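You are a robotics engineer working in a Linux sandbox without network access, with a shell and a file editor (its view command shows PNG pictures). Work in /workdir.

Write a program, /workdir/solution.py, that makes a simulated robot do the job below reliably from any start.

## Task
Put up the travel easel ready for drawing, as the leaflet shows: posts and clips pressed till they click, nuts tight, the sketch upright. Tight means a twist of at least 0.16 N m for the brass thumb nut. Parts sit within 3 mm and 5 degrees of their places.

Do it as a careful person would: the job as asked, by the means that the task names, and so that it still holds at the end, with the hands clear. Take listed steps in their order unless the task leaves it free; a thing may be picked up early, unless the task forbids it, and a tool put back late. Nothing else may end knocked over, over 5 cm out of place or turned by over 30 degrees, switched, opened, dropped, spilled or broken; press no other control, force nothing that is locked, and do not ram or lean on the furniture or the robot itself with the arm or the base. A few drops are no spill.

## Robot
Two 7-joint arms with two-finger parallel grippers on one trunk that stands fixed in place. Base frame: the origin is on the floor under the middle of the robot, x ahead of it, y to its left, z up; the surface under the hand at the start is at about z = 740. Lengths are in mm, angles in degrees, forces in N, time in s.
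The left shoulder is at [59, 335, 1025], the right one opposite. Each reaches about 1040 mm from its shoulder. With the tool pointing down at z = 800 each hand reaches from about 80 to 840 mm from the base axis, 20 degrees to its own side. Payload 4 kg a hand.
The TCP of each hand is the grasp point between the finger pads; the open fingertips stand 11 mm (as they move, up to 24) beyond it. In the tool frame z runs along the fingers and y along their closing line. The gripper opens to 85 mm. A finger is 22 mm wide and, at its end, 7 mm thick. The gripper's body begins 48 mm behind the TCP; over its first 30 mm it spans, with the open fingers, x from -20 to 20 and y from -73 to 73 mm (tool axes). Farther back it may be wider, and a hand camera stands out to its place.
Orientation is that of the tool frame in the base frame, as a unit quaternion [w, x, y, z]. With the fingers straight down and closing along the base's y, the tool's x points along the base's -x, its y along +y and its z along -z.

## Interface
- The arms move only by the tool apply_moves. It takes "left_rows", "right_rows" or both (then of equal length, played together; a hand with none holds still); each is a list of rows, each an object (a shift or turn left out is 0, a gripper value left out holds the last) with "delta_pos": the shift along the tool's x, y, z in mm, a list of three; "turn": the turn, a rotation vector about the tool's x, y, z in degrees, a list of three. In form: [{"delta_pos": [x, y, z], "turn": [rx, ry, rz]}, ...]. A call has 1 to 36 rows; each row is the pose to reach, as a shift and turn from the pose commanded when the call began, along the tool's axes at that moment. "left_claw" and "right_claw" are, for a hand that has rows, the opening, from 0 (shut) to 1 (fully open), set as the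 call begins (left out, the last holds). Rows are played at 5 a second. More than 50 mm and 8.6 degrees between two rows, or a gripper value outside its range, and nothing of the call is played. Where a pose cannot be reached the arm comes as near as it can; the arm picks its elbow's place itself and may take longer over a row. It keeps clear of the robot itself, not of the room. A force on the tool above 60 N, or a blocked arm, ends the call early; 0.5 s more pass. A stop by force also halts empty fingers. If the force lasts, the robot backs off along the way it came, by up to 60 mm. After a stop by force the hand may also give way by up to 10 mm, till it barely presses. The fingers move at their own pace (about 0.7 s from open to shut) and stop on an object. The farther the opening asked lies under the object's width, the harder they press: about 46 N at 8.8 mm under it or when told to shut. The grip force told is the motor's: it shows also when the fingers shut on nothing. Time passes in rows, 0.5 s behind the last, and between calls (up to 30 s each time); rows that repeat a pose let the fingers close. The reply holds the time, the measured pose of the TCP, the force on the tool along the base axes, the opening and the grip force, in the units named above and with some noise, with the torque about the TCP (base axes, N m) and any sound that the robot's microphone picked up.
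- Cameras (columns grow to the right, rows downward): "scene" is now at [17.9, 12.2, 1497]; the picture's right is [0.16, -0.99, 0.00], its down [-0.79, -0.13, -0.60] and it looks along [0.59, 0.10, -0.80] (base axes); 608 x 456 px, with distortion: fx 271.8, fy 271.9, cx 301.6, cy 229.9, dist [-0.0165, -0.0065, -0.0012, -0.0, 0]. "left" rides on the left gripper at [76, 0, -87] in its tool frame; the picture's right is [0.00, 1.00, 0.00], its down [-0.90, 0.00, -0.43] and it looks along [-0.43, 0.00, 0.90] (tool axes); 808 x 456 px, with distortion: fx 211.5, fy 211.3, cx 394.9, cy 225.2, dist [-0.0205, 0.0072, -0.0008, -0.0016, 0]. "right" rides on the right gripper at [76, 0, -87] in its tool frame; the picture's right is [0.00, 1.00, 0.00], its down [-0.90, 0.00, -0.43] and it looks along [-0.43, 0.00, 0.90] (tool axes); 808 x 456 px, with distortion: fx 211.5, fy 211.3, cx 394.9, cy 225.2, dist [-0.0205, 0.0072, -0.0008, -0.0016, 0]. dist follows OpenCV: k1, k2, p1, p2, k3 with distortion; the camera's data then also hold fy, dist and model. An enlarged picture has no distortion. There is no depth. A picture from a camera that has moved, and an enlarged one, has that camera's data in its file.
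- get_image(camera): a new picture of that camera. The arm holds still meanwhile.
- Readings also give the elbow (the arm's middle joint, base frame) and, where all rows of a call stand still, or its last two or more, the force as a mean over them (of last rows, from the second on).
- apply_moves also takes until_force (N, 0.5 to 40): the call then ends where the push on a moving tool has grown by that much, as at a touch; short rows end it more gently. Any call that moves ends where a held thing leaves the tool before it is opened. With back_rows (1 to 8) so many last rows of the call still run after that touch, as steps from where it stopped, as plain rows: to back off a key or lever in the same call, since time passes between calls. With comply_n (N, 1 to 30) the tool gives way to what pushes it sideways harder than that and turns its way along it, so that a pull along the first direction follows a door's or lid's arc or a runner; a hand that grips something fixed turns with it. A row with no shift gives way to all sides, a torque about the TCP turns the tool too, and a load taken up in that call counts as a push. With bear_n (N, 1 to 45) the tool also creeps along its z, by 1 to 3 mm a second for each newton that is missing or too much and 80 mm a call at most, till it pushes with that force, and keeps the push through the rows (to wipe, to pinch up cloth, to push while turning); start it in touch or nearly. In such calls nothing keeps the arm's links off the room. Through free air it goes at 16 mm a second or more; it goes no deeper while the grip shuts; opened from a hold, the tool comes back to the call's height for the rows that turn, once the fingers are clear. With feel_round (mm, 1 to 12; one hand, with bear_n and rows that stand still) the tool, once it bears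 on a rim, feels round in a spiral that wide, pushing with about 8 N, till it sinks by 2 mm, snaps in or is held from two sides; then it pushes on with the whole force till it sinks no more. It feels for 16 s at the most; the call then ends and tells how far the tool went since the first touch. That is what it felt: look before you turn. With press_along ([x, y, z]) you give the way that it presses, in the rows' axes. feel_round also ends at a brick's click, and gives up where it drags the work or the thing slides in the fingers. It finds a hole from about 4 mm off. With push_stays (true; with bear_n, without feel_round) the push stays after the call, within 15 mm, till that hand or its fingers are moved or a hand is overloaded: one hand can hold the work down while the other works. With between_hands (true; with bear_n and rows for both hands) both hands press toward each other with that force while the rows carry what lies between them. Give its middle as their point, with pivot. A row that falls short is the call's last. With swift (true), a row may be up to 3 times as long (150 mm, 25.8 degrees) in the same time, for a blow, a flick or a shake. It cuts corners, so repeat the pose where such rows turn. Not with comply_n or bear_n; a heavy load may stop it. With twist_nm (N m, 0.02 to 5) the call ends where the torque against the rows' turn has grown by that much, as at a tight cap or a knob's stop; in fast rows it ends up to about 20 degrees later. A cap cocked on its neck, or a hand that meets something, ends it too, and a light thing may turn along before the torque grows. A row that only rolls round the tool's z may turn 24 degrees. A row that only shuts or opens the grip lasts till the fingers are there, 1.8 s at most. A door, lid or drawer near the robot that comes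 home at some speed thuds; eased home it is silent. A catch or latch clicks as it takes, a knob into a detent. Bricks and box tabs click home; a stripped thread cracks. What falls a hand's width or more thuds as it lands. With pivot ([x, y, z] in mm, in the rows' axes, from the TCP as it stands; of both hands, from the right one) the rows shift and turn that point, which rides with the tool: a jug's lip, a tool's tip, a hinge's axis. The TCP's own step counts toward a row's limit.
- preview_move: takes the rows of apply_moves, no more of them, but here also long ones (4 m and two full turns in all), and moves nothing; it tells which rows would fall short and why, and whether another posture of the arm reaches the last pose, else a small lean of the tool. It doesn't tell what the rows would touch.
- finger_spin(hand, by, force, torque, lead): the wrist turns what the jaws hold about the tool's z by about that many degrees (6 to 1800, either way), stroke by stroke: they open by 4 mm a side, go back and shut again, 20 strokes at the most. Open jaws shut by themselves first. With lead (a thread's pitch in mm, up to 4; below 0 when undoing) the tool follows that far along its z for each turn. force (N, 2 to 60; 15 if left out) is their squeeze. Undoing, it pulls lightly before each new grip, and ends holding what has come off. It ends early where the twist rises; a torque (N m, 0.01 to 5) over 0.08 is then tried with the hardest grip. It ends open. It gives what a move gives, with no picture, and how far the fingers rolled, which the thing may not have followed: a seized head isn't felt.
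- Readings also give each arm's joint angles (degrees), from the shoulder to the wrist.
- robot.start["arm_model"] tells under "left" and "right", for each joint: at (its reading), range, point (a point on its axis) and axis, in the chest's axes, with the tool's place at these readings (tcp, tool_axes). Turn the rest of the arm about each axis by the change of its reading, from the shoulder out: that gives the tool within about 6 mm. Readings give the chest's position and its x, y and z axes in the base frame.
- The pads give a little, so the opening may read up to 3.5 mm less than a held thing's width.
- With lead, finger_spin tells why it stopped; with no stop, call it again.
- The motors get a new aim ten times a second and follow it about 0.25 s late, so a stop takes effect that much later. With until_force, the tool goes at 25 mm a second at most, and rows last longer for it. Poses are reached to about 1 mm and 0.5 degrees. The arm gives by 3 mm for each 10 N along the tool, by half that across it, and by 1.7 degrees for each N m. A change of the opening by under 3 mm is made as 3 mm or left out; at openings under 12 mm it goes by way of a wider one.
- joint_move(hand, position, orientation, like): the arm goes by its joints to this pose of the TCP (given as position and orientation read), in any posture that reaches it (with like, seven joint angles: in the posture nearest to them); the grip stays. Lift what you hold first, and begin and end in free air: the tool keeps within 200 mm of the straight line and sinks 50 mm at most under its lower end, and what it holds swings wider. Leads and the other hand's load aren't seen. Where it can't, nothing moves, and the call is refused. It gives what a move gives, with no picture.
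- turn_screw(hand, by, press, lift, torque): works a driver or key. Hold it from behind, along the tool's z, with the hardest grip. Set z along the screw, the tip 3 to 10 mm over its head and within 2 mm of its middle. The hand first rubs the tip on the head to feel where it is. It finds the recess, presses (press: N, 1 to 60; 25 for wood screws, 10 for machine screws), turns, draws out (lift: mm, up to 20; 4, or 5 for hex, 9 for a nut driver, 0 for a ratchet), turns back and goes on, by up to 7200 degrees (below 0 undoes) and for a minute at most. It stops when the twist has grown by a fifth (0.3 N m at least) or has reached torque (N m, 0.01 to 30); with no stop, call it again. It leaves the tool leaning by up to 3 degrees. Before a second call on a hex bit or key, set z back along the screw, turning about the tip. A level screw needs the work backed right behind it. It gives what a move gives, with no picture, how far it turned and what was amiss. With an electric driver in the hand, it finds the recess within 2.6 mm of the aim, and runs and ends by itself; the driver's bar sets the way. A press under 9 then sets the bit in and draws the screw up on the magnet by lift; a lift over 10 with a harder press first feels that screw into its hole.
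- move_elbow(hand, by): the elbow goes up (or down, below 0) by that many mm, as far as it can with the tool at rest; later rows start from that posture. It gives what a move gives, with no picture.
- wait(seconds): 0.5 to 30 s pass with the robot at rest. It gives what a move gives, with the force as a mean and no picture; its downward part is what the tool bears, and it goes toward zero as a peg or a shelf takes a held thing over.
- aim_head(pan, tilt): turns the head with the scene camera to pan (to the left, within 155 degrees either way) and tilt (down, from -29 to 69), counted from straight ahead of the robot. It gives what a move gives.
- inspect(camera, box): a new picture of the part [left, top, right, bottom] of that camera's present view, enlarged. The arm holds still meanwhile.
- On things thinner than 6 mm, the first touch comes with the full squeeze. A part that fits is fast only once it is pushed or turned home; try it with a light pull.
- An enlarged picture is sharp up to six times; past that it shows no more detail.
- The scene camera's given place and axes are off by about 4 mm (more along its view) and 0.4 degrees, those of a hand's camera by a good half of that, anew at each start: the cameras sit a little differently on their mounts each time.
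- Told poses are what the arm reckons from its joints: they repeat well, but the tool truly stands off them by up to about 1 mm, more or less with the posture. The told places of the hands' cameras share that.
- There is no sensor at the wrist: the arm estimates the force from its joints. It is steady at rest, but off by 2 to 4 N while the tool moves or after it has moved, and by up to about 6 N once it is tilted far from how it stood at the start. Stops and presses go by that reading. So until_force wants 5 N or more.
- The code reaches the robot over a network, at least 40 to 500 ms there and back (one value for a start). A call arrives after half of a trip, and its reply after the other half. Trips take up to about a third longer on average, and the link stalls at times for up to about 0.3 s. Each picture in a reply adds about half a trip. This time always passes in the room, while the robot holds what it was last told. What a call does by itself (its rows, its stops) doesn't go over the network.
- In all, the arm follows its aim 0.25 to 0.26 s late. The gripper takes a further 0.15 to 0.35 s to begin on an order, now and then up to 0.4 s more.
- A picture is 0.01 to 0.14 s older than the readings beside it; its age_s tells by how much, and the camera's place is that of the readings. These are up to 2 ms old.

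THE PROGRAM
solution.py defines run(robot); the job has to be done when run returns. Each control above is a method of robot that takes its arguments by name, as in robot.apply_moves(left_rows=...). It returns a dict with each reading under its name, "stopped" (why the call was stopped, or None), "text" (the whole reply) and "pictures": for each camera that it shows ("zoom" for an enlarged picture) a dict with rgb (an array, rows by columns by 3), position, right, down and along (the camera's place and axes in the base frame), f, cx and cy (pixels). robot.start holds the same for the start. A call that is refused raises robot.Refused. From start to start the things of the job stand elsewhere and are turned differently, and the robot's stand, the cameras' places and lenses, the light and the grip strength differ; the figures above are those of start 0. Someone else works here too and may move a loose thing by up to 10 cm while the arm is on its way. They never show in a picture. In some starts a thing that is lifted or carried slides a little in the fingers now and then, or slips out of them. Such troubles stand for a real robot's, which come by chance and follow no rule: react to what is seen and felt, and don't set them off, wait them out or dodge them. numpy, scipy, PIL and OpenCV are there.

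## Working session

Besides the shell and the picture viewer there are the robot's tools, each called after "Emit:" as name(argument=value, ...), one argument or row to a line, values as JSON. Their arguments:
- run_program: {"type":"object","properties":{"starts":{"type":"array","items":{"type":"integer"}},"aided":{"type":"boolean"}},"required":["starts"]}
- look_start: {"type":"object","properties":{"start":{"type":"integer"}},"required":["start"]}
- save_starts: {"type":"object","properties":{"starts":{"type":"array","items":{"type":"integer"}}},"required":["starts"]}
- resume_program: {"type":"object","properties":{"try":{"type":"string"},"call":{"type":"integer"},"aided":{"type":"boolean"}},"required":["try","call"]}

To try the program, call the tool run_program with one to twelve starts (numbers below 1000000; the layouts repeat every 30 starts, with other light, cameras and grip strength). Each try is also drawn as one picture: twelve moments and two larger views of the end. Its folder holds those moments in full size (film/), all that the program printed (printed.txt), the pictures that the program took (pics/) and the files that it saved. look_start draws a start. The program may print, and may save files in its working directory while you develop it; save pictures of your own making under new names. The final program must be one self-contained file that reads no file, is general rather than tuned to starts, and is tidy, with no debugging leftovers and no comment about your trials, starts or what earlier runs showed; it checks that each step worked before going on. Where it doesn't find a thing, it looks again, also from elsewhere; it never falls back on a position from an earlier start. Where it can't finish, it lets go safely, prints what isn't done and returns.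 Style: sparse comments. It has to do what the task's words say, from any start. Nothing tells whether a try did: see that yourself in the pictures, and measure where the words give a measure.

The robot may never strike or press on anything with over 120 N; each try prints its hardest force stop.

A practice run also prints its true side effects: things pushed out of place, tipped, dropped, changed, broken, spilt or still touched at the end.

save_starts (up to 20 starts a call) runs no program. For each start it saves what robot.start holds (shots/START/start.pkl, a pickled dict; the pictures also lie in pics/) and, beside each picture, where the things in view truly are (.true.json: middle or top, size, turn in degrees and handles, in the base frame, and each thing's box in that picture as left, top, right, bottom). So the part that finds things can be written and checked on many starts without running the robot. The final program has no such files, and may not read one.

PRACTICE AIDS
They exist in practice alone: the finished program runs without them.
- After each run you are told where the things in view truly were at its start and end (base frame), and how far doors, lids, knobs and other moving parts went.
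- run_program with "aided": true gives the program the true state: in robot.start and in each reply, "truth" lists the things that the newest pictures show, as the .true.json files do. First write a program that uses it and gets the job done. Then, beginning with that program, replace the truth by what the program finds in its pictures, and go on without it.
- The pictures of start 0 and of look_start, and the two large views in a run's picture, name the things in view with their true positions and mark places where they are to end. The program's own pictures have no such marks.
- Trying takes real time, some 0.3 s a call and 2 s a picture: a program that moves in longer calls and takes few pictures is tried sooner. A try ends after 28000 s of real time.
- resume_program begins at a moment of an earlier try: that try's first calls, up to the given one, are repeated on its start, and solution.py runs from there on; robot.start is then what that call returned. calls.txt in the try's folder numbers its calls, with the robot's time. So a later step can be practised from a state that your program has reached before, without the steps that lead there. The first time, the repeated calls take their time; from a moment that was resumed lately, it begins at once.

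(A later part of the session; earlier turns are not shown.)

Emit:
run_program(
  starts=[157,158,159,160,161,162,163,164,165,166,167,168],
)

```text
start 157: the program ran to its end; ended at 868 s after 335 calls; force stops 0; side effects: none; picture: runs/030_start157/film.png
truly, at the start (base frame, mm): travel easel base middle [521.0, -5.0, 751.0], turned -88.0 degrees; easel cross rail middle [513.0, 221.0, 746.0], turned 7.0 degrees; sloping easel arm middle [540.0, -209.0, 762.0], turned -90.0 degrees; sloping easel arm middle [530.0, -253.0, 762.0], turned -88.0 degrees; easel ledge middle [543.0, 293.0, 752.0], turned -1.0 degrees; notched plywood board middle [504.0, 461.0, 824.0], turned -22.0 degrees; spiral drawing pad middle [482.0, 411.0, 820.0], turned -22.0 degrees; green drafting pencil middle [346.0, -18.0, 756.0], turned -100.0 degrees; blue gum eraser middle [381.0, -246.0, 753.0], turned 134.0 degrees; sealed sepia bottle middle [708.0, -420.0, 776.0], turned 12.0 degrees; short easel post middle [785.0, -236.0, 750.0], turned 175.0 degrees; short easel post middle [654.0, -108.0, 750.0], turned -143.0 degrees; tall easel post middle [506.0, -336.0, 804.0], turned 1.0 degrees; tall easel post middle [554.0, -336.0, 804.0], turned -89.0 degrees; brass thumb nut middle [391.0, -404.0, 746.0], turned -95.0 degrees; brass thumb nut middle [557.0, -433.0, 746.0], turned 54.0 degrees
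truly, at the end (base frame, mm): travel easel base middle [522.0, -5.0, 751.0], turned -88.0 degrees; easel cross rail middle [513.0, 221.0, 746.0], turned 7.0 degrees; sloping easel arm middle [540.0, -209.0, 762.0], turned -90.0 degrees; sloping easel arm middle [530.0, -253.0, 762.0], turned -88.0 degrees; easel ledge middle [543.0, 293.0, 752.0], turned -1.0 degrees; notched plywood board middle [504.0, 461.0, 824.0], turned -22.0 degrees; spiral drawing pad middle [482.0, 411.0, 820.0], turned -22.0 degrees; green drafting pencil middle [346.0, -18.0, 756.0], turned -100.0 degrees; blue gum eraser middle [381.0, -246.0, 753.0], turned 134.0 degrees; sealed sepia bottle middle [708.0, -420.0, 776.0], turned 12.0 degrees; short easel post middle [717.0, -2.0, 750.0], turned -126.0 degrees; short easel post middle [450.0, 144.0, 774.0], turned -88.0 degrees; tall easel post middle [586.0, 148.0, 806.0], turned -88.0 degrees; tall easel post middle [592.0, -82.0, 806.0], turned -88.0 degrees; brass thumb nut middle [391.0, -404.0, 746.0], turned -95.0 degrees; brass thumb nut middle [557.0, -433.0, 746.0], turned 54.0 degrees
the left short post: the short post is not where it was
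the right short post: the short post could not be gripped where it lay
the right short post: the short post could not be gripped where it lay
the right short post: the short post could not be gripped where it lay
the right short post: the short post could not be gripped where it lay
the right short post: the short post could not be gripped where it lay
the right short post: the short post could not be gripped where it lay
the right short post: the short post could not be gripped where it lay
the right short post: the short post could not be gripped where it lay
Not done: the right short post, the rail, the left arm, the right arm, the ledge, the left nut, the right nut, the board, the pad, the left clip, the right clip, the eraser, the bottle, the pencil.
on easel: 3, calls 335, real 1348 s

start 158: the program ran to its end; ended at 1518 s after 644 calls; force stops 0; side effects: none; picture: runs/030_start158/film.png
truly, at the start (base frame, mm): travel easel base middle [464.0, 109.0, 751.0], turned -90.0 degrees; easel cross rail middle [498.0, 318.0, 746.0], turned 2.0 degrees; sloping easel arm middle [500.0, -103.0, 762.0], turned -96.0 degrees; sloping easel arm middle [478.0, -152.0, 762.0], turned -90.0 degrees; easel ledge middle [426.0, 380.0, 752.0], turned 0.0 degrees; notched plywood board middle [512.0, 541.0, 824.0], turned -11.0 degrees; spiral drawing pad middle [501.0, 488.0, 820.0], turned -11.0 degrees; green drafting pencil middle [319.0, 4.0, 756.0], turned -89.0 degrees; blue gum eraser middle [308.0, -231.0, 753.0], turned 112.0 degrees; sealed sepia bottle middle [526.0, -268.0, 776.0], turned -69.0 degrees; short easel post middle [627.0, -341.0, 750.0], turned 88.0 degrees; short easel post middle [602.0, -41.0, 750.0], turned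 30.0 degrees; tall easel post middle [510.0, -207.0, 804.0], turned 4.0 degrees; tall easel post middle [558.0, -204.0, 804.0], turned -86.0 degrees; brass thumb nut middle [368.0, -309.0, 746.0], turned -159.0 degrees; brass thumb nut middle [282.0, -134.0, 746.0], turned -41.0 degrees
truly, at the end (base frame, mm): travel easel base middle [459.0, 109.0, 751.0], turned -88.0 degrees; easel cross rail middle [526.0, 146.0, 798.0], turned -88.0 degrees; sloping easel arm middle [447.0, 260.0, 845.0], turned -88.0 degrees; sloping easel arm middle [455.0, 30.0, 845.0], turned -88.0 degrees; easel ledge middle [383.0, 142.0, 820.0], turned -88.0 degrees; notched plywood board middle [479.0, 146.0, 850.0], turned -88.0 degrees; spiral drawing pad middle [470.0, 145.0, 859.0], turned -88.0 degrees; green drafting pencil middle [368.0, 138.0, 824.0], turned -88.0 degrees; blue gum eraser middle [449.0, -33.0, 763.0], turned -178.0 degrees; sealed sepia bottle middle [397.0, -35.0, 784.0], turned -14.0 degrees; short easel post middle [386.0, 257.0, 774.0], turned -88.0 degrees; short easel post middle [393.0, 28.0, 774.0], turned -88.0 degrees; tall easel post middle [522.0, 262.0, 806.0], turned -88.0 degrees; tall easel post middle [529.0, 32.0, 806.0], turned -88.0 degrees; brass thumb nut middle [384.0, 27.0, 832.0], turned 144.0 degrees; brass thumb nut middle [376.0, 257.0, 832.0], turned 116.0 degrees
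the right short post: the short post did not come between the fingers
the left nut: the nut slipped out
the right nut: the nut could not be gripped where it lay
the right nut: the nut could not be gripped where it lay
the right nut: the nut slipped out
the left clip: it is not in its place
The easel is ready.
on easel: 17, calls 644, real 2251 s

start 159: the program ran to its end; ended at 2159 s after 715 calls; force stops 0; side effects: ez pencil on the floor; picture: runs/030_start159/film.png
truly, at the start (base frame, mm): travel easel base middle [564.0, -39.0, 751.0], turned -80.0 degrees; easel cross rail middle [520.0, 175.0, 746.0], turned 0.0 degrees; sloping easel arm middle [528.0, -250.0, 762.0], turned -90.0 degrees; sloping easel arm middle [477.0, -483.0, 762.0], turned -110.0 degrees; easel ledge middle [610.0, 235.0, 752.0], turned 1.0 degrees; notched plywood board middle [470.0, 402.0, 824.0], turned 5.0 degrees; spiral drawing pad middle [474.0, 348.0, 820.0], turned 5.0 degrees; green drafting pencil middle [361.0, -12.0, 756.0], turned -125.0 degrees; blue gum eraser middle [332.0, -436.0, 753.0], turned -91.0 degrees; sealed sepia bottle middle [331.0, -312.0, 776.0], turned -106.0 degrees; short easel post middle [418.0, -288.0, 750.0], turned 116.0 degrees; short easel post middle [647.0, -310.0, 750.0], turned 173.0 degrees; tall easel post middle [506.0, -365.0, 804.0], turned 0.0 degrees; tall easel post middle [554.0, -365.0, 804.0], turned -90.0 degrees; brass thumb nut middle [302.0, -117.0, 746.0], turned -142.0 degrees; brass thumb nut middle [377.0, -247.0, 746.0], turned -105.0 degrees
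truly, at the end (base frame, mm): 
the left short post: the short post did not come between the fingers
the right short post: the short post could not be gripped where it lay
the right short post: the short post could not be gripped where it lay
the ledge: it is not in its place
the ledge: the ledge is not to be seen
the ledge: the ledge is not to be seen
the ledge: the ledge is not to be seen
the ledge: the ledge is not to be seen
the ledge: the ledge is not to be seen
the ledge: the ledge is not to be seen
the ledge: the ledge is not to be seen
Not done: the ledge, the left nut, the right nut, the board, the pad, the left clip, the right clip, the eraser, the bottle, the pencil.
on easel: 7, calls 715, real 2613 s

start 160: the program ran to its end; ended at 1300 s after 500 calls; force stops 0; side effects: none; picture: runs/030_start160/film.png
truly, at the start (base frame, mm): travel easel base middle [575.0, 58.0, 751.0], turned -98.0 degrees; easel cross rail middle [520.0, 275.0, 746.0], turned 0.0 degrees; sloping easel arm middle [472.0, -155.0, 762.0], turned -83.0 degrees; sloping easel arm middle [528.0, -202.0, 762.0], turned -90.0 degrees; easel ledge middle [566.0, 334.0, 752.0], turned 0.0 degrees; notched plywood board middle [467.0, 495.0, 824.0], turned 11.0 degrees; spiral drawing pad middle [476.0, 442.0, 820.0], turned 11.0 degrees; green drafting pencil middle [374.0, 155.0, 756.0], turned -79.0 degrees; blue gum eraser middle [713.0, -340.0, 753.0], turned 79.0 degrees; sealed sepia bottle middle [335.0, -218.0, 776.0], turned 140.0 degrees; short easel post middle [595.0, -331.0, 750.0], turned -150.0 degrees; short easel post middle [393.0, -268.0, 750.0], turned 12.0 degrees; tall easel post middle [517.0, -256.0, 804.0], turned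 -1.0 degrees; tall easel post middle [565.0, -257.0, 804.0], turned -91.0 degrees; brass thumb nut middle [698.0, -174.0, 746.0], turned -13.0 degrees; brass thumb nut middle [328.0, -330.0, 746.0], turned -77.0 degrees
truly, at the end (base frame, mm): travel easel base middle [570.0, 60.0, 751.0], turned -97.0 degrees; easel cross rail middle [642.0, 87.0, 798.0], turned 83.0 degrees; sloping easel arm middle [582.0, 211.0, 845.0], turned -97.0 degrees; sloping easel arm middle [553.0, -17.0, 845.0], turned -97.0 degrees; easel ledge middle [500.0, 105.0, 820.0], turned -97.0 degrees; notched plywood board middle [595.0, 92.0, 850.0], turned -97.0 degrees; spiral drawing pad middle [587.0, 96.0, 859.0], turned -97.0 degrees; green drafting pencil middle [486.0, 108.0, 824.0], turned -97.0 degrees; blue gum eraser middle [537.0, -78.0, 763.0], turned 173.0 degrees; sealed sepia bottle middle [487.0, -72.0, 784.0], turned 161.0 degrees; short easel post middle [522.0, 219.0, 774.0], turned -97.0 degrees; short easel post middle [493.0, -9.0, 774.0], turned -97.0 degrees; tall easel post middle [657.0, 201.0, 806.0], turned -97.0 degrees; tall easel post middle [627.0, -27.0, 806.0], turned -97.0 degrees; brass thumb nut middle [512.0, 220.0, 832.0], turned -52.0 degrees; brass thumb nut middle [483.0, -8.0, 832.0], turned -26.0 degrees
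the pad: the pad slipped out
The easel is ready.
on easel: 17, calls 500, real 1935 s

start 161: the program ran to its end; ended at 1553 s after 486 calls; force stops 0; side effects: none; picture: runs/030_start161/film.png
truly, at the start (base frame, mm): travel easel base middle [552.0, 45.0, 751.0], turned -89.0 degrees; easel cross rail middle [480.0, 272.0, 746.0], turned 2.0 degrees; sloping easel arm middle [373.0, 113.0, 762.0], turned 3.0 degrees; sloping easel arm middle [559.0, -181.0, 762.0], turned -94.0 degrees; easel ledge middle [515.0, 338.0, 752.0], turned 2.0 degrees; notched plywood board middle [483.0, 505.0, 824.0], turned 28.0 degrees; spiral drawing pad middle [507.0, 456.0, 820.0], turned 28.0 degrees; green drafting pencil middle [425.0, 29.0, 756.0], turned -89.0 degrees; blue gum eraser middle [541.0, -378.0, 753.0], turned 105.0 degrees; sealed sepia bottle middle [701.0, -55.0, 776.0], turned -91.0 degrees; short easel post middle [823.0, -130.0, 750.0], turned -70.0 degrees; short easel post middle [780.0, -182.0, 750.0], turned -73.0 degrees; tall easel post middle [534.0, -275.0, 804.0], turned -5.0 degrees; tall easel post middle [582.0, -279.0, 804.0], turned -95.0 degrees; brass thumb nut middle [634.0, -345.0, 746.0], turned -154.0 degrees; brass thumb nut middle [693.0, 117.0, 746.0], turned 56.0 degrees
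truly, at the end (base frame, mm): travel easel base middle [548.0, 46.0, 751.0], turned -88.0 degrees; easel cross rail middle [615.0, 84.0, 798.0], turned -88.0 degrees; sloping easel arm middle [536.0, 197.0, 845.0], turned -88.0 degrees; sloping easel arm middle [544.0, -33.0, 845.0], turned -88.0 degrees; easel ledge middle [472.0, 79.0, 820.0], turned -88.0 degrees; notched plywood board middle [568.0, 84.0, 850.0], turned -88.0 degrees; spiral drawing pad middle [559.0, 83.0, 859.0], turned -88.0 degrees; green drafting pencil middle [458.0, 78.0, 824.0], turned -88.0 degrees; blue gum eraser middle [538.0, -95.0, 763.0], turned -177.0 degrees; sealed sepia bottle middle [488.0, -97.0, 784.0], turned -81.0 degrees; short easel post middle [483.0, -35.0, 774.0], turned -88.0 degrees; short easel post middle [475.0, 195.0, 774.0], turned -88.0 degrees; tall easel post middle [611.0, 200.0, 806.0], turned -88.0 degrees; tall easel post middle [619.0, -30.0, 806.0], turned -88.0 degrees; brass thumb nut middle [465.0, 195.0, 832.0], turned 20.0 degrees; brass thumb nut middle [473.0, -35.0, 832.0], turned 178.0 degrees
the ledge: the ledge did not come between the fingers
The easel is ready.
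on easel: 17, calls 486, real 2274 s

start 162: the program did not end by itself; ended at 73 s after 26 calls; force stops 0; side effects: none; picture: runs/030_start162/film.png
truly, at the start (base frame, mm): travel easel base middle [558.0, 123.0, 751.0], turned -89.0 degrees; easel cross rail middle [533.0, 341.0, 746.0], turned 7.0 degrees; sloping easel arm middle [585.0, -97.0, 762.0], turned -87.0 degrees; sloping easel arm middle [578.0, -141.0, 762.0], turned -87.0 degrees; easel ledge middle [616.0, 415.0, 752.0], turned 1.0 degrees; notched plywood board middle [675.0, 562.0, 824.0], turned -15.0 degrees; spiral drawing pad middle [660.0, 510.0, 820.0], turned -15.0 degrees; green drafting pencil middle [427.0, 136.0, 756.0], turned -91.0 degrees; blue gum eraser middle [366.0, -84.0, 753.0], turned 31.0 degrees; sealed sepia bottle middle [492.0, -299.0, 776.0], turned -162.0 degrees; short easel post middle [574.0, -340.0, 750.0], turned -159.0 degrees; short easel post middle [707.0, 67.0, 750.0], turned 51.0 degrees; tall easel post middle [580.0, -211.0, 804.0], turned -4.0 degrees; tall easel post middle [628.0, -215.0, 804.0], turned -94.0 degrees; brass thumb nut middle [401.0, -220.0, 746.0], turned 28.0 degrees; brass thumb nut middle [424.0, -116.0, 746.0], turned -71.0 degrees
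truly, at the end (base frame, mm): travel easel base middle [558.0, 123.0, 751.0], turned -89.0 degrees; easel cross rail middle [533.0, 341.0, 746.0], turned 7.0 degrees; sloping easel arm middle [585.0, -97.0, 762.0], turned -87.0 degrees; sloping easel arm middle [578.0, -141.0, 762.0], turned -87.0 degrees; easel ledge middle [616.0, 415.0, 752.0], turned 1.0 degrees; notched plywood board middle [675.0, 562.0, 824.0], turned -15.0 degrees; spiral drawing pad middle [660.0, 510.0, 820.0], turned -15.0 degrees; green drafting pencil middle [427.0, 136.0, 756.0], turned -91.0 degrees; blue gum eraser middle [366.0, -84.0, 753.0], turned 31.0 degrees; sealed sepia bottle middle [492.0, -299.0, 776.0], turned -162.0 degrees; short easel post middle [574.0, -340.0, 750.0], turned -159.0 degrees; short easel post middle [707.0, 67.0, 750.0], turned 51.0 degrees; tall easel post middle [580.0, -211.0, 804.0], turned -4.0 degrees; tall easel post middle [628.0, -215.0, 804.0], turned -94.0 degrees; brass thumb nut middle [401.0, -220.0, 746.0], turned 28.0 degrees; brass thumb nut middle [424.0, -116.0, 746.0], turned -71.0 degrees

start 163: the program ran to its end; ended at 1472 s after 478 calls; force stops 0; side effects: none; picture: runs/030_start163/film.png
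truly, at the start (base frame, mm): travel easel base middle [504.0, -3.0, 751.0], turned -98.0 degrees; easel cross rail middle [510.0, 224.0, 746.0], turned 7.0 degrees; sloping easel arm middle [270.0, -74.0, 762.0], turned -180.0 degrees; sloping easel arm middle [478.0, -252.0, 762.0], turned -90.0 degrees; easel ledge middle [463.0, 312.0, 752.0], turned 1.0 degrees; notched plywood board middle [412.0, 455.0, 824.0], turned -5.0 degrees; spiral drawing pad middle [407.0, 401.0, 820.0], turned -5.0 degrees; green drafting pencil middle [338.0, 60.0, 756.0], turned -87.0 degrees; blue gum eraser middle [293.0, -328.0, 753.0], turned -148.0 degrees; sealed sepia bottle middle [676.0, -402.0, 776.0], turned -153.0 degrees; short easel post middle [635.0, -238.0, 750.0], turned 44.0 degrees; short easel post middle [406.0, -420.0, 750.0], turned 112.0 degrees; tall easel post middle [458.0, -306.0, 804.0], turned 2.0 degrees; tall easel post middle [506.0, -305.0, 804.0], turned -88.0 degrees; brass thumb nut middle [326.0, -146.0, 746.0], turned 128.0 degrees; brass thumb nut middle [295.0, -243.0, 746.0], turned 111.0 degrees
truly, at the end (base frame, mm): travel easel base middle [499.0, 1.0, 751.0], turned -96.0 degrees; easel cross rail middle [571.0, 30.0, 798.0], turned -96.0 degrees; sloping easel arm middle [508.0, 152.0, 845.0], turned -96.0 degrees; sloping easel arm middle [484.0, -76.0, 845.0], turned -96.0 degrees; easel ledge middle [429.0, 46.0, 820.0], turned -96.0 degrees; notched plywood board middle [524.0, 34.0, 850.0], turned -96.0 degrees; spiral drawing pad middle [515.0, 37.0, 859.0], turned -96.0 degrees; green drafting pencil middle [414.0, 46.0, 824.0], turned -96.0 degrees; blue gum eraser middle [470.0, -138.0, 763.0], turned 174.0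 degrees; sealed sepia bottle middle [419.0, -131.0, 784.0], turned -85.0 degrees; short easel post middle [448.0, 159.0, 774.0], turned -96.0 degrees; short easel post middle [423.0, -70.0, 774.0], turned -96.0 degrees; tall easel post middle [583.0, 144.0, 806.0], turned -96.0 degrees; tall easel post middle [559.0, -84.0, 806.0], turned -96.0 degrees; brass thumb nut middle [437.0, 160.0, 832.0], turned 139.0 degrees; brass thumb nut middle [413.0, -69.0, 832.0], turned -176.0 degrees
the left short post: the short post did not come between the fingers
The easel is ready.
on easel: 17, calls 478, real 2244 s

start 164: the program ran to its end; ended at 1426 s after 434 calls; force stops 0; side effects: none; picture: runs/030_start164/film.png
truly, at the start (base frame, mm): travel easel base middle [469.0, 147.0, 751.0], turned -89.0 degrees; easel cross rail middle [417.0, 361.0, 746.0], turned -173.0 degrees; sloping easel arm middle [265.0, -50.0, 762.0], turned 178.0 degrees; sloping easel arm middle [429.0, -105.0, 762.0], turned -90.0 degrees; easel ledge middle [497.0, 448.0, 752.0], turned -2.0 degrees; notched plywood board middle [547.0, 578.0, 824.0], turned 7.0 degrees; spiral drawing pad middle [553.0, 524.0, 820.0], turned 7.0 degrees; green drafting pencil middle [321.0, 187.0, 756.0], turned -103.0 degrees; blue gum eraser middle [615.0, 65.0, 753.0], turned 23.0 degrees; sealed sepia bottle middle [374.0, -325.0, 776.0], turned 117.0 degrees; short easel post middle [302.0, -249.0, 750.0], turned 14.0 degrees; short easel post middle [619.0, 141.0, 750.0], turned -95.0 degrees; tall easel post middle [479.0, -171.0, 804.0], turned -13.0 degrees; tall easel post middle [525.0, -182.0, 804.0], turned -103.0 degrees; brass thumb nut middle [431.0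, -352.0, 746.0], turned -135.0 degrees; brass thumb nut middle [449.0, -61.0, 746.0], turned 66.0 degrees
truly, at the end (base frame, mm): travel easel base middle [462.0, 147.0, 751.0], turned -88.0 degrees; easel cross rail middle [529.0, 185.0, 798.0], turned 92.0 degrees; sloping easel arm middle [450.0, 298.0, 845.0], turned -88.0 degrees; sloping easel arm middle [457.0, 68.0, 845.0], turned -88.0 degrees; easel ledge middle [386.0, 181.0, 820.0], turned -88.0 degrees; notched plywood board middle [482.0, 185.0, 850.0], turned -88.0 degrees; spiral drawing pad middle [473.0, 185.0, 859.0], turned -88.0 degrees; green drafting pencil middle [370.0, 181.0, 824.0], turned -88.0 degrees; blue gum eraser middle [451.0, 7.0, 763.0], turned 2.0 degrees; sealed sepia bottle middle [400.0, 4.0, 784.0], turned 36.0 degrees; short easel post middle [396.0, 66.0, 774.0], turned -88.0 degrees; short easel post middle [389.0, 296.0, 774.0], turned -88.0 degrees; tall easel post middle [525.0, 300.0, 806.0], turned -89.0 degrees; tall easel post middle [532.0, 70.0, 806.0], turned -89.0 degrees; brass thumb nut middle [386.0, 66.0, 832.0], turned -149.0 degrees; brass thumb nut middle [379.0, 296.0, 832.0], turned 92.0 degrees
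The easel is ready.
on easel: 17, calls 434, real 2133 s

start 165: the program ran to its end; ended at 1485 s after 498 calls; force stops 0; side effects: none; picture: runs/030_start165/film.png
truly, at the start (base frame, mm): travel easel base middle [420.0, 159.0, 751.0], turned -90.0 degrees; easel cross rail middle [451.0, 396.0, 746.0], turned 6.0 degrees; sloping easel arm middle [547.0, 75.0, 762.0], turned -1.0 degrees; sloping easel arm middle [255.0, -54.0, 762.0], turned -32.0 degrees; easel ledge middle [331.0, 467.0, 752.0], turned -179.0 degrees; notched plywood board middle [455.0, 613.0, 824.0], turned 11.0 degrees; spiral drawing pad middle [465.0, 560.0, 820.0], turned 11.0 degrees; green drafting pencil middle [252.0, 209.0, 756.0], turned -67.0 degrees; blue gum eraser middle [352.0, -59.0, 753.0], turned 26.0 degrees; sealed sepia bottle middle [660.0, -222.0, 776.0], turned 53.0 degrees; short easel post middle [415.0, -87.0, 750.0], turned 109.0 degrees; short easel post middle [572.0, -251.0, 750.0], turned -155.0 degrees; tall easel post middle [390.0, -185.0, 804.0], turned -3.0 degrees; tall easel post middle [438.0, -188.0, 804.0], turned -93.0 degrees; brass thumb nut middle [238.0, 72.0, 746.0], turned -13.0 degrees; brass thumb nut middle [536.0, -76.0, 746.0], turned 158.0 degrees
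truly, at the end (base frame, mm): travel easel base middle [415.0, 161.0, 751.0], turned -90.0 degrees; easel cross rail middle [483.0, 197.0, 798.0], turned -90.0 degrees; sloping easel arm middle [409.0, 82.0, 845.0], turned -90.0 degrees; sloping easel arm middle [408.0, 312.0, 845.0], turned -90.0 degrees; easel ledge middle [340.0, 197.0, 820.0], turned -90.0 degrees; notched plywood board middle [436.0, 197.0, 850.0], turned -90.0 degrees; spiral drawing pad middle [427.0, 197.0, 859.0], turned -90.0 degrees; green drafting pencil middle [326.0, 196.0, 824.0], turned -90.0 degrees; blue gum eraser middle [401.0, 19.0, 763.0], turned 0.0 degrees; sealed sepia bottle middle [350.0, 20.0, 784.0], turned 60.0 degrees; short easel post middle [347.0, 312.0, 774.0], turned -89.0 degrees; short easel post middle [348.0, 82.0, 774.0], turned -90.0 degrees; tall easel post middle [484.0, 82.0, 806.0], turned -90.0 degrees; tall easel post middle [483.0, 312.0, 806.0], turned -90.0 degrees; brass thumb nut middle [338.0, 82.0, 832.0], turned -69.0 degrees; brass thumb nut middle [336.0, 311.0, 832.0], turned 128.0 degrees
the left nut: the right hand stopped short: None
the pencil: the pencil slipped out
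The easel is ready.
on easel: 17, calls 498, real 2190 s

start 166: the program did not end by itself; ended at 73 s after 29 calls; force stops 0; side effects: none; picture: runs/030_start166/film.png
truly, at the start (base frame, mm): travel easel base middle [610.0, 50.0, 751.0], turned -87.0 degrees; easel cross rail middle [561.0, 267.0, 746.0], turned 0.0 degrees; sloping easel arm middle [578.0, -150.0, 762.0], turned -90.0 degrees; sloping easel arm middle [534.0, -197.0, 762.0], turned -92.0 degrees; easel ledge middle [496.0, 339.0, 752.0], turned 2.0 degrees; notched plywood board middle [531.0, 504.0, 824.0], turned -22.0 degrees; spiral drawing pad middle [510.0, 455.0, 820.0], turned -22.0 degrees; green drafting pencil middle [447.0, 54.0, 756.0], turned -70.0 degrees; blue gum eraser middle [390.0, 77.0, 753.0], turned -94.0 degrees; sealed sepia bottle middle [713.0, -322.0, 776.0], turned -168.0 degrees; short easel post middle [623.0, -428.0, 750.0], turned -169.0 degrees; short easel post middle [424.0, -101.0, 750.0], turned 37.0 degrees; tall easel post middle [553.0, -253.0, 804.0], turned -3.0 degrees; tall easel post middle [601.0, -255.0, 804.0], turned -93.0 degrees; brass thumb nut middle [433.0, 211.0, 746.0], turned 23.0 degrees; brass thumb nut middle [406.0, -182.0, 746.0], turned -113.0 degrees
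truly, at the end (base frame, mm): travel easel base middle [610.0, 50.0, 751.0], turned -87.0 degrees; easel cross rail middle [561.0, 267.0, 746.0], turned 0.0 degrees; sloping easel arm middle [578.0, -150.0, 762.0], turned -90.0 degrees; sloping easel arm middle [534.0, -197.0, 762.0], turned -92.0 degrees; easel ledge middle [496.0, 339.0, 752.0], turned 2.0 degrees; notched plywood board middle [531.0, 504.0, 824.0], turned -22.0 degrees; spiral drawing pad middle [510.0, 455.0, 820.0], turned -22.0 degrees; green drafting pencil middle [447.0, 54.0, 756.0], turned -70.0 degrees; blue gum eraser middle [390.0, 77.0, 753.0], turned -94.0 degrees; sealed sepia bottle middle [713.0, -322.0, 776.0], turned -168.0 degrees; short easel post middle [623.0, -428.0, 750.0], turned -169.0 degrees; short easel post middle [424.0, -101.0, 750.0], turned 37.0 degrees; tall easel post middle [553.0, -253.0, 804.0], turned -3.0 degrees; tall easel post middle [601.0, -255.0, 804.0], turned -93.0 degrees; brass thumb nut middle [433.0, 211.0, 746.0], turned 23.0 degrees; brass thumb nut middle [406.0, -182.0, 746.0], turned -113.0 degrees

start 167: the program ran to its end; ended at 1565 s after 521 calls; force stops 0; side effects: none; picture: runs/030_start167/film.png
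truly, at the start (base frame, mm): travel easel base middle [572.0, 112.0, 751.0], turned -95.0 degrees; easel cross rail middle [547.0, 327.0, 746.0], turned -2.0 degrees; sloping easel arm middle [591.0, -98.0, 762.0], turned -86.0 degrees; sloping easel arm middle [404.0, -373.0, 762.0], turned 24.0 degrees; easel ledge middle [582.0, 417.0, 752.0], turned 8.0 degrees; notched plywood board middle [654.0, 554.0, 824.0], turned 5.0 degrees; spiral drawing pad middle [658.0, 501.0, 820.0], turned 5.0 degrees; green drafting pencil middle [430.0, 203.0, 756.0], turned -99.0 degrees; blue gum eraser middle [431.0, -43.0, 753.0], turned 162.0 degrees; sealed sepia bottle middle [708.0, -335.0, 776.0], turned -29.0 degrees; short easel post middle [655.0, -156.0, 750.0], turned 36.0 degrees; short easel post middle [721.0, 60.0, 750.0], turned 12.0 degrees; tall easel post middle [555.0, -229.0, 804.0], turned 4.0 degrees; tall easel post middle [603.0, -225.0, 804.0], turned -86.0 degrees; brass thumb nut middle [419.0, -222.0, 746.0], turned 62.0 degrees; brass thumb nut middle [490.0, -415.0, 746.0], turned 59.0 degrees
truly, at the end (base frame, mm): travel easel base middle [565.0, 116.0, 751.0], turned -97.0 degrees; easel cross rail middle [637.0, 144.0, 798.0], turned -97.0 degrees; sloping easel arm middle [576.0, 267.0, 845.0], turned -97.0 degrees; sloping easel arm middle [548.0, 38.0, 845.0], turned -97.0 degrees; easel ledge middle [495.0, 161.0, 820.0], turned -97.0 degrees; notched plywood board middle [590.0, 149.0, 850.0], turned -97.0 degrees; spiral drawing pad middle [581.0, 151.0, 859.0], turned -97.0 degrees; green drafting pencil middle [480.0, 162.0, 824.0], turned -97.0 degrees; blue gum eraser middle [533.0, -22.0, 763.0], turned -6.0 degrees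; sealed sepia bottle middle [481.0, -16.0, 784.0], turned -131.0 degrees; short easel post middle [516.0, 274.0, 774.0], turned -97.0 degrees; short easel post middle [487.0, 46.0, 774.0], turned -97.0 degrees; tall easel post middle [651.0, 258.0, 806.0], turned -96.0 degrees; tall easel post middle [622.0, 29.0, 806.0], turned -97.0 degrees; brass thumb nut middle [477.0, 47.0, 832.0], turned 118.0 degrees; brass thumb nut middle [506.0, 276.0, 832.0], turned -44.0 degrees
the ledge: the left hand stopped short: None
the ledge: the left hand stopped short: None
the bottle: the bottle slipped out
The easel is ready.
on easel: 17, calls 521, real 2351 s

start 168: the program ran to its end; ended at 1497 s after 439 calls; force stops 0; side effects: none; picture: runs/030_start168/film.png
truly, at the start (base frame, mm): travel easel base middle [570.0, -41.0, 751.0], turned -90.0 degrees; easel cross rail middle [543.0, 170.0, 746.0], turned -6.0 degrees; sloping easel arm middle [540.0, -254.0, 762.0], turned -97.0 degrees; sloping easel arm middle [578.0, -302.0, 762.0], turned -90.0 degrees; easel ledge middle [566.0, 249.0, 752.0], turned 0.0 degrees; notched plywood board middle [647.0, 372.0, 824.0], turned -7.0 degrees; spiral drawing pad middle [639.0, 319.0, 820.0], turned -7.0 degrees; green drafting pencil middle [405.0, -29.0, 756.0], turned -92.0 degrees; blue gum eraser middle [389.0, -311.0, 753.0], turned 91.0 degrees; sealed sepia bottle middle [612.0, -513.0, 776.0], turned -59.0 degrees; short easel post middle [376.0, -248.0, 750.0], turned -158.0 degrees; short easel post middle [661.0, -435.0, 750.0], turned 35.0 degrees; tall easel post middle [558.0, -351.0, 804.0], turned 0.0 degrees; tall easel post middle [606.0, -351.0, 804.0], turned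 -90.0 degrees; brass thumb nut middle [410.0, -181.0, 746.0], turned -101.0 degrees; brass thumb nut middle [578.0, -442.0, 746.0], turned -45.0 degrees
truly, at the end (base frame, mm): travel easel base middle [565.0, -41.0, 751.0], turned -90.0 degrees; easel cross rail middle [634.0, -5.0, 798.0], turned 90.0 degrees; sloping easel arm middle [559.0, 111.0, 845.0], turned -90.0 degrees; sloping easel arm middle [558.0, -119.0, 845.0], turned -90.0 degrees; easel ledge middle [491.0, -5.0, 820.0], turned -90.0 degrees; notched plywood board middle [587.0, -6.0, 850.0], turned -90.0 degrees; spiral drawing pad middle [578.0, -5.0, 859.0], turned -90.0 degrees; green drafting pencil middle [476.0, -5.0, 824.0], turned -90.0 degrees; blue gum eraser middle [550.0, -182.0, 763.0], turned 0.0 degrees; sealed sepia bottle middle [499.0, -182.0, 784.0], turned -92.0 degrees; short easel post middle [498.0, 111.0, 774.0], turned -90.0 degrees; short easel post middle [497.0, -119.0, 774.0], turned -90.0 degrees; tall easel post middle [633.0, -120.0, 806.0], turned -90.0 degrees; tall easel post middle [634.0, 110.0, 806.0], turned -90.0 degrees; brass thumb nut middle [487.0, -119.0, 832.0], turned -93.0 degrees; brass thumb nut middle [487.0, 111.0, 832.0], turned 59.0 degrees
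The easel is ready.
on easel: 17, calls 439, real 2188 s
```

```bash
cd /workdir/runs; for r in 162 166; do ls 030_start$r; tail -5 030_start$r/log.txt | cut -c1-200; cat 030_start$r/printed.txt | tail -5; tail -4 030_start$r/calls.txt; done; free -m; dmesg 2>/dev/null | tail; cat /sys/fs/cgroup/memory.events /sys/fs/cgroup/memory.max /sys/fs/cgroup/memory.peak 2>/dev/null; df -h /workdir /tmp
```

```text
calls.txt
film
film.png
log.txt
look1.pkl
look18.pkl
look2.pkl
look21.pkl
look26.pkl
pics
printed.txt
solution.py
> send_home left
   #22 preview_move {'left_rows': 9}
   #23 apply_moves {'left_rows': 10, 'left_claw': 1.0} t68 p[400.4,569.9,1030.6] F[-1.4,-0.6,0.4] w85.3 g0.0 j[-28,16,10,91,-3,73,29]
   #24 preview_move {'right_rows': 12}
   #25 apply_moves {'right_rows': 13, 'right_claw': 1.0} t72 p[545.8,-273.8,1002.7] F[-0.1,-0.3,-1.5] w85.3 g0.0 j[44,34,49,80,-10,77,-88]
23 67.7 s apply_moves
24 68.3 s preview_move
25 72.0 s apply_moves
26 72.6 s inspect
calls.txt
film
film.png
log.txt
look1.pkl
look18.pkl
look2.pkl
look24.pkl
look29.pkl
pics
printed.txt
solution.py
> send_home left
   #25 preview_move {'left_rows': 14}
   #26 apply_moves {'left_rows': 15, 'left_claw': 1.0} t70 p[400.0,570.0,1030.0] F[1.2,-1.7,0.2] w85.3 g0.1 j[-36,16,0,91,0,73,26]
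   #27 preview_move {'right_rows': 12}
   #28 apply_moves {'right_rows': 13, 'right_claw': 1.0} t73 p[550.0,-323.0,1000.9] F[-1.6,0.4,0.3] w85.3 g0.0 j[32,31,36,81,-3,74,-89]
26 69.5 s apply_moves
27 69.7 s preview_move
28 72.9 s apply_moves
29 73.0 s inspect
               total        used        free      shared  buff/cache   available
Mem:            3984         366        3481          13         377        3617
Swap:              0           0           0
Filesystem      Size  Used Avail Use% Mounted on
/dev/vda        252G  5.8G   76G   8% /
/dev/vda        252G  5.8G   76G   8% /
```

```bash
cd /workdir/dev; cat tools.py; cat /tmp/pre.py; cat build.py
```

```text
import sys, os, json, pickle, glob
D=os.path.dirname(os.path.abspath(__file__))
for f in sorted(os.path.basename(x) for x in glob.glob(D+'/[a-j]_*.py')):
    exec(compile(open(os.path.join(D,f)).read(),f,'exec'))
np.set_printoptions(precision=2,suppress=True,linewidth=160)
def loadpic(f):
    c=json.load(open(f[:-4]+'.json')); c={k:(np.array(v) if isinstance(v,list) else v) for k,v in c.items()}
    c['rgb']=cv2.imread(f)[...,::-1].copy(); return c
def mkview(f,corr=np.eye(4),grey=(118,121,124)):
    c=loadpic(f); v=View(c,frame(c['position'],c['down'],c['along'])@corr,grey); v.rgb=c['rgb']; return v
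def overlay(view,items,scale=1,crop=True,rot=False,gain=1.3,pad=25):
    im=np.clip(view.image*120*gain,0,255).astype('u1')[...,::-1].copy() if not hasattr(view,'rgb') else np.clip(view.rgb[...,::-1]*float(gain),0,255).astype('u1')
    im=cv2.resize(im,None,fx=scale,fy=scale,interpolation=cv2.INTER_CUBIC); U=[]
    for k,(sh,T) in enumerate(items):
        rows,outl,*_=visible_edges(view,sh,T,[(s,t,0) for j,(s,t) in enumerate(items) if j!=k])
        uv=(view.project(carry(T,rows[:,:3]))[0]+0.5)*scale-0.5; U.append(uv)
        for p,o in zip(uv,outl): cv2.circle(im,tuple((p*16).astype(int)),12,(0,255,0) if o else (255,0,255),-1,cv2.LINE_AA,4)
    U=np.vstack(U) if U else []
    if crop and len(U):
        a=np.maximum(U.min(0)-pad,0).astype(int); b=(U.max(0)+pad).astype(int); im=im[a[1]:b[1],a[0]:b[0]]
    return np.ascontiguousarray(im[::-1,::-1]) if rot else im
def tile(ims,W=1600,out='/tmp/a.png'):
    rows=[[]]; w=0
    for i in ims:
        i=i[:,:W]
        if w+i.shape[1]>W: rows.append([]); w=0
        rows[-1].append(i); w+=i.shape[1]+3
    R=[]
    for r in rows:
        if not r: continue
        H=max(i.shape[0] for i in r); m=np.hstack([np.pad(i,((0,H-i.shape[0]+3),(0,3),(0,0))) for i in r])[:,:W]
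        R.append(np.pad(m,((0,0),(0,W-m.shape[1]),(0,0))))
    cv2.imwrite(out,np.vstack(R))
def show(T): return f"{np.round(T[:3,3],2)} yaw {heading(T[:3,0]):.2f} tilt {angle(T[:3,2],Z):.2f}"
def survey(s,run='009'):
    d=pickle.load(open(f'../runs/{run}_start{s}/survey.pkl','rb')); v=View(d['p'],camera_pose(d['p']),d['greys']['scene']); return v
COL=dict(wood=(0,110,255),pale=(160,255,255),brass=(0,255,0),blue=(255,0,0),green=(0,120,0),black=(255,0,255),white=(255,255,255),dark=(255,0,255))
def tintmap(v): return np.clip(sum(v.tints[k][...,None]*np.array(COL[k]) for k in v.tints if k in COL),0,255).astype('u1')
_tr=open(os.path.join(D,'z_trace.py')).read()
exec(_tr[_tr.index('def _restore'):_tr.index('def _dump')])
def worker(s):
    w=Builder.__new__(Builder); rig=w.rig=Rig.__new__(Rig); rig.last,rig.greys=s['last'],s['greys']
    w.hands=[Hand(rig,n) for n in ('left','right')]; w.table=Table(); w.failed=[]; _restore(w,s); return w
def at(run,n):
    s=pickle.load(open(f'{D}/../runs/{run}/look{n}.pkl','rb')); w=worker(s); hand=w.hands[s['hand']=='right']
    v=View(loadpic(picfile(run,n)),s['place'],s['greys'][s['hand']])
    v.blockers=[(gripper(round(hand.width),False),hand.pose,1.5)]
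    return w,hand,v
def picfile(run,n):
    calls=[int(l.split()[0]) for l in open(f'{D}/../runs/{run}/calls.txt') if l.split()[-1]=='inspect']
    files=sorted(glob.glob(f'{D}/../runs/{run}/pics/*_zoom.png'),key=lambda f:int(os.path.basename(f).split('_')[0]))
    return files[calls.index(n)-len(calls)]
def resid(view,shape,T,others=(),scale=2,reach=0.9,pad=20,gain=1.3):
    im=cv2.resize(np.clip(view.image*120*gain,0,255).astype('u1')[...,::-1],None,fx=scale,fy=scale,interpolation=cv2.INTER_CUBIC)
    pts,planes,weight,pixel,*_=find_edges(view,shape,T,[(s,a,0.6) for s,a in others],reach)
    P=carry(T,pts); miss=(P*planes[:,:3]).sum(1)+planes[:,3]; uv=(view.project(P)[0]+.5)*scale-.5
    for p,m,w,px in zip(uv,miss,weight,pixel):
        c=(255,0,0) if w==0 else (0,255,0) if abs(m)<np.hypot(.4,1.2*px) else (0,0,255)
        cv2.circle(im,tuple((p*16).astype(int)),20 if w!=0.35 else 12,c,-1,cv2.LINE_AA,4)
    a=np.maximum(uv.min(0)-pad,0).astype(int); b=(uv.max(0)+pad).astype(int); return im[a[1]:b[1],a[0]:b[0]]
def overviews(run):
    """call numbers of the first picture of each overview"""
    L=[l.split() for l in open(f'{D}/../runs/{run}/calls.txt')]
    return [int(l[0])+1 for l in L if l[-1]=='aim_head']
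def overview(run,n,state=0):
    s=pickle.load(open(f'{D}/../runs/{run}/state{state}.pkl','rb'))
    p=stitch([loadpic(picfile(run,n+k)) for k in range(6)])
    return View(p,camera_pose(p)@s['head'],s['greys']['scene'])
exec(open('/workdir/dev/tools.py').read().replace("os.path.dirname(os.path.abspath(__file__))","'/workdir/dev'"))
def looks(run): return sorted(int(f.split('look')[1][:-4]) for f in glob.glob(f'/workdir/runs/{run}/look*.pkl'))
def crop(v,mid,r=22,size=380,items=()):
    uv,d=v.project(mid); h=r*v.f/d; s=size/(2*h)
    M=np.array([[s,0,size/2-s*uv[0]],[0,s,size/2-s*uv[1]]])
    im=cv2.warpAffine(np.clip(v.image*150,0,255).astype('u1')[...,::-1],M,(size,size),flags=cv2.INTER_CUBIC)
    for sh,T in items:
        rows,outl,*_=visible_edges(v,sh,T,[])
        for p,o in zip(v.project(carry(T,rows[:,:3]))[0]@M[:,:2].T+M[:,2],outl): cv2.circle(im,tuple((p*16).astype(int)),14,(0,255,0) if o else (255,0,255),-1,cv2.LINE_AA,4)
    cv2.putText(im,f'{angle(v.place[:3,3]-mid,Z):.0f}deg {d:.0f}mm',(3,13),0,0.5,(0,255,255),1)
    return im
"""build.py final | dev [until] [run_dir first]"""
import sys, os, pickle, base64, zlib, glob
D=os.path.dirname(os.path.abspath(__file__))
src=''.join(open(f).read() for f in sorted(glob.glob(D+'/[a-j]_*.py')))
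if sys.argv[1]!='final':
    until=int(sys.argv[2]) if len(sys.argv)>2 else 99
    resume,first='',0
    if len(sys.argv)>3:
        first=int(sys.argv[4]); raw=open(f'{D}/../runs/{sys.argv[3]}/state{first}.pkl','rb').read()
        resume=base64.b64encode(zlib.compress(raw)).decode(); print('resume', sys.argv[3], 'call', pickle.loads(raw)['n'])
    src+=f"\nUNTIL, FIRST, RESUME = {until}, {first}, {resume!r}\n"+open(D+'/z_trace.py').read()
    if os.path.exists(D+'/y_extra.py'): src+=open(D+'/y_extra.py').read()
compile(src,'solution.py','exec')
open(D+'/../solution.py','w').write(src); print(len(src.splitlines()),'lines')
```

```bash
cd /workdir/dev; grep -n "could not be gripped\|^> drag\|^   plan\|^! take" ../runs/030_start157/log.txt | cut -c1-160 | head -40; echo; grep -n "^! \|^> drag\|^   plan\|^=== " ../runs/030_start159/log.txt | cut -c1-160 | head -50
```

```text
89:   plan tall post at [ 505. -336.  804.] up [  0   0 100] cost 0.2 0.8s [(0, 1, 'R', 15, 0.1, 0.1)]
90:   plan tall post at [ 553. -335.  804.] up [  0   0 100] cost 0.3 2.0s [(0, 1, 'R', 15, 0.2, 0.1)]
130:   plan tall post at [ 553. -335.  804.] up [  0   0 100] cost 0.0 4.1s [(0, 1, 'R', 0, 0.0, 0.0)]
169:   plan short post at [ 654. -108.  750.] up [100   0   0] cost 7.7 6.9s [(0, 99, 'R', 90, 0.2, 0.2), (99, 1, 'R', 45, 1.3, 2.4)]
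170:   plan short post at [ 785. -237.  750.] up [100   0   0] cost 7.7 6.1s [(0, 47, 'R', 105, 0.3, 0.3), (47, 1, 'L', 45, 1.1, 2.4)]
193:   plan short post at [680.  25. 750.] up [100   0   0] cost 3.6 1.5s [(0, 1, 'L', 45, 1.1, 2.4)]
200:! take: the short post is not where it was
213:   plan short post at [ 654. -108.  750.] up [100   0   0] cost 7.7 4.3s [(0, 51, 'R', 90, 0.2, 0.2), (51, 1, 'R', 45, 1.3, 2.4)]
214:   plan short post at [704.   7. 750.] up [   0 -100    0] cost inf 3.3s []
238:   plan short post at [516.  25. 750.] up [100   0   0] cost 3.7 1.3s [(0, 1, 'R', 45, 1.3, 2.4)]
278:   plan short post at [704.   7. 750.] up [   0 -100    0] cost inf 1.1s []
279:   plan short post at [704.   7. 750.] up [   0 -100    0] cost inf 4.0s []
280:> drag short post
290:! attempt: the short post could not be gripped where it lay
302:   plan short post at [705.   6. 750.] up [  0 100   0] cost inf 0.8s []
303:   plan short post at [705.   6. 750.] up [  0 100   0] cost inf 3.2s []
304:> drag short post
313:! attempt: the short post could not be gripped where it lay
323:   plan short post at [706.   7. 750.] up [   0 -100    0] cost inf 0.8s []
324:   plan short post at [706.   7. 750.] up [   0 -100    0] cost inf 3.1s []
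325:> drag short post
334:! attempt: the short post could not be gripped where it lay
344:   plan short post at [708.   7. 750.] up [100   0   0] cost inf 0.8s []
345:   plan short post at [708.   7. 750.] up [100   0   0] cost inf 3.5s []
346:> drag short post
355:! attempt: the short post could not be gripped where it lay
365:   plan short post at [709.   3. 750.] up [  0 100   0] cost inf 0.9s []
366:   plan short post at [709.   3. 750.] up [  0 100   0] cost inf 3.1s []
367:> drag short post
376:! attempt: the short post could not be gripped where it lay
387:   plan short post at [711.  -0. 750.] up [100   0   0] cost inf 0.9s []
388:   plan short post at [711.  -0. 750.] up [100   0   0] cost inf 3.2s []
389:> drag short post
398:! attempt: the short post could not be gripped where it lay
409:   plan short post at [713.   1. 750.] up [100   0   0] cost inf 0.8s []
410:   plan short post at [713.   1. 750.] up [100   0   0] cost inf 2.8s []
411:> drag short post
420:! attempt: the short post could not be gripped where it lay
431:   plan short post at [713.  -4. 750.] up [100   0   0] cost inf 0.9s []
432:   plan short post at [713.  -4. 750.] up [100   0   0] cost inf 2.7s []

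53:=== step 0 the left tall post call 36 real 540
56:   plan tall post at [ 506. -364.  804.] up [  0   1 100] cost 0.3 4.4s [(0, 1, 'R', 15, 0.1, 0.2)]
57:   plan tall post at [ 554. -364.  804.] up [  0   0 100] cost 0.3 1.5s [(0, 1, 'R', 15, 0.2, 0.1)]
98:=== step 1 the right tall post call 58 real 596
101:   plan tall post at [ 554. -364.  804.] up [  0   0 100] cost 0.0 2.0s [(0, 1, 'R', 0, 0.0, 0.0)]
137:=== step 2 the left short post call 76 real 638
140:   plan short post at [ 648. -312.  750.] up [100   0   0] cost 7.2 1.4s [(0, 27, 'R', 90, 0.2, 0.2), (27, 1, 'R', 60, 0.7, 2.5)]
141:   plan short post at [ 417. -287.  750.] up [100   0   0] cost 3.3 0.9s [(0, 1, 'R', 60, 0.7, 2.5)]
151:! take: the short post did not come between the fingers
153:! attempt: the short post did not come between the fingers
164:   plan short post at [ 648. -312.  750.] up [100   0   0] cost 7.5 5.1s [(0, 263, 'R', 90, 0.2, 0.2), (263, 1, 'R', 45, 1.2, 2.4)]
165:   plan short post at [ 407. -376.  750.] up [100   0   0] cost inf 3.8s []
193:   plan short post at [ 681. -200.  750.] up [100   0   0] cost 3.6 1.0s [(0, 1, 'R', 45, 1.1, 2.4)]
231:=== step 3 the right short post call 136 real 828
234:   plan short post at [ 407. -376.  750.] up [100   0   0] cost inf 2.9s []
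235:   plan short post at [ 407. -376.  750.] up [100   0   0] cost inf 7.5s []
236:> drag short post
245:! attempt: the short post could not be gripped where it lay
256:   plan short post at [ 407. -353.  750.] up [100   0   0] cost inf 0.8s []
257:   plan short post at [ 407. -353.  750.] up [100   0   0] cost inf 2.9s []
258:> drag short post
271:! attempt: the short post could not be gripped where it lay
282:   plan short post at [ 399. -331.  750.] up [100   0   0] cost 8.2 1.3s [(0, 23, 'R', 90, 1.3, 0.2), (23, 1, 'R', 60, 0.7, 2.5)]
309:   plan short post at [ 411. -110.  750.] up [100   0   0] cost 3.2 0.9s [(0, 1, 'R', 60, 0.7, 2.5)]
345:=== step 4 the rail call 216 real 1073
348:   plan rail at [520. 174. 746.] up [  0   0 100] cost 1.7 0.4s [(0, 2, 'R', 0, 0.9, 0.8)]
386:=== step 5 the left arm call 235 real 1122
389:   plan arm at [ 477. -482.  762.] up [  0   0 100] cost 0.2 0.4s [(0, 1, 'R', 0, 0.0, 0.2)]
390:   plan arm at [ 529. -251.  762.] up [  0   0 100] cost 0.2 0.4s [(0, 1, 'R', 0, 0.0, 0.2)]
396:   plan arm at [ 477. -482.  762.] up [  0   0 100] cost 0.3 0.3s [(0, 1, 'R', 0, 0.0, 0.3)]
432:=== step 6 the right arm call 256 real 1187
435:   plan arm at [ 529. -251.  762.] up [  0   0 100] cost 0.3 0.3s [(0, 1, 'R', 15, 0.2, 0.1)]
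474:=== step 7 the ledge call 276 real 1228
477:   plan ledge at [612. 235. 753.] up [  0   0 100] cost 0.9 0.2s [(0, 1, 'L', 0, 0.4, 0.6)]
513:! attempt: it is not in its place
575:! find_lost: the ledge is not to be seen
576:! attempt: the ledge is not to be seen
629:! find_lost: the ledge is not to be seen
630:! attempt: the ledge is not to be seen
688:! find_lost: the ledge is not to be seen
689:! attempt: the ledge is not to be seen
746:! find_lost: the ledge is not to be seen
747:! attempt: the ledge is not to be seen
794:! find_lost: the ledge is not to be seen
795:! attempt: the ledge is not to be seen
839:! find_lost: the ledge is not to be seen
840:! attempt: the ledge is not to be seen
887:! find_lost: the ledge is not to be seen
888:! attempt: the ledge is not to be seen
```

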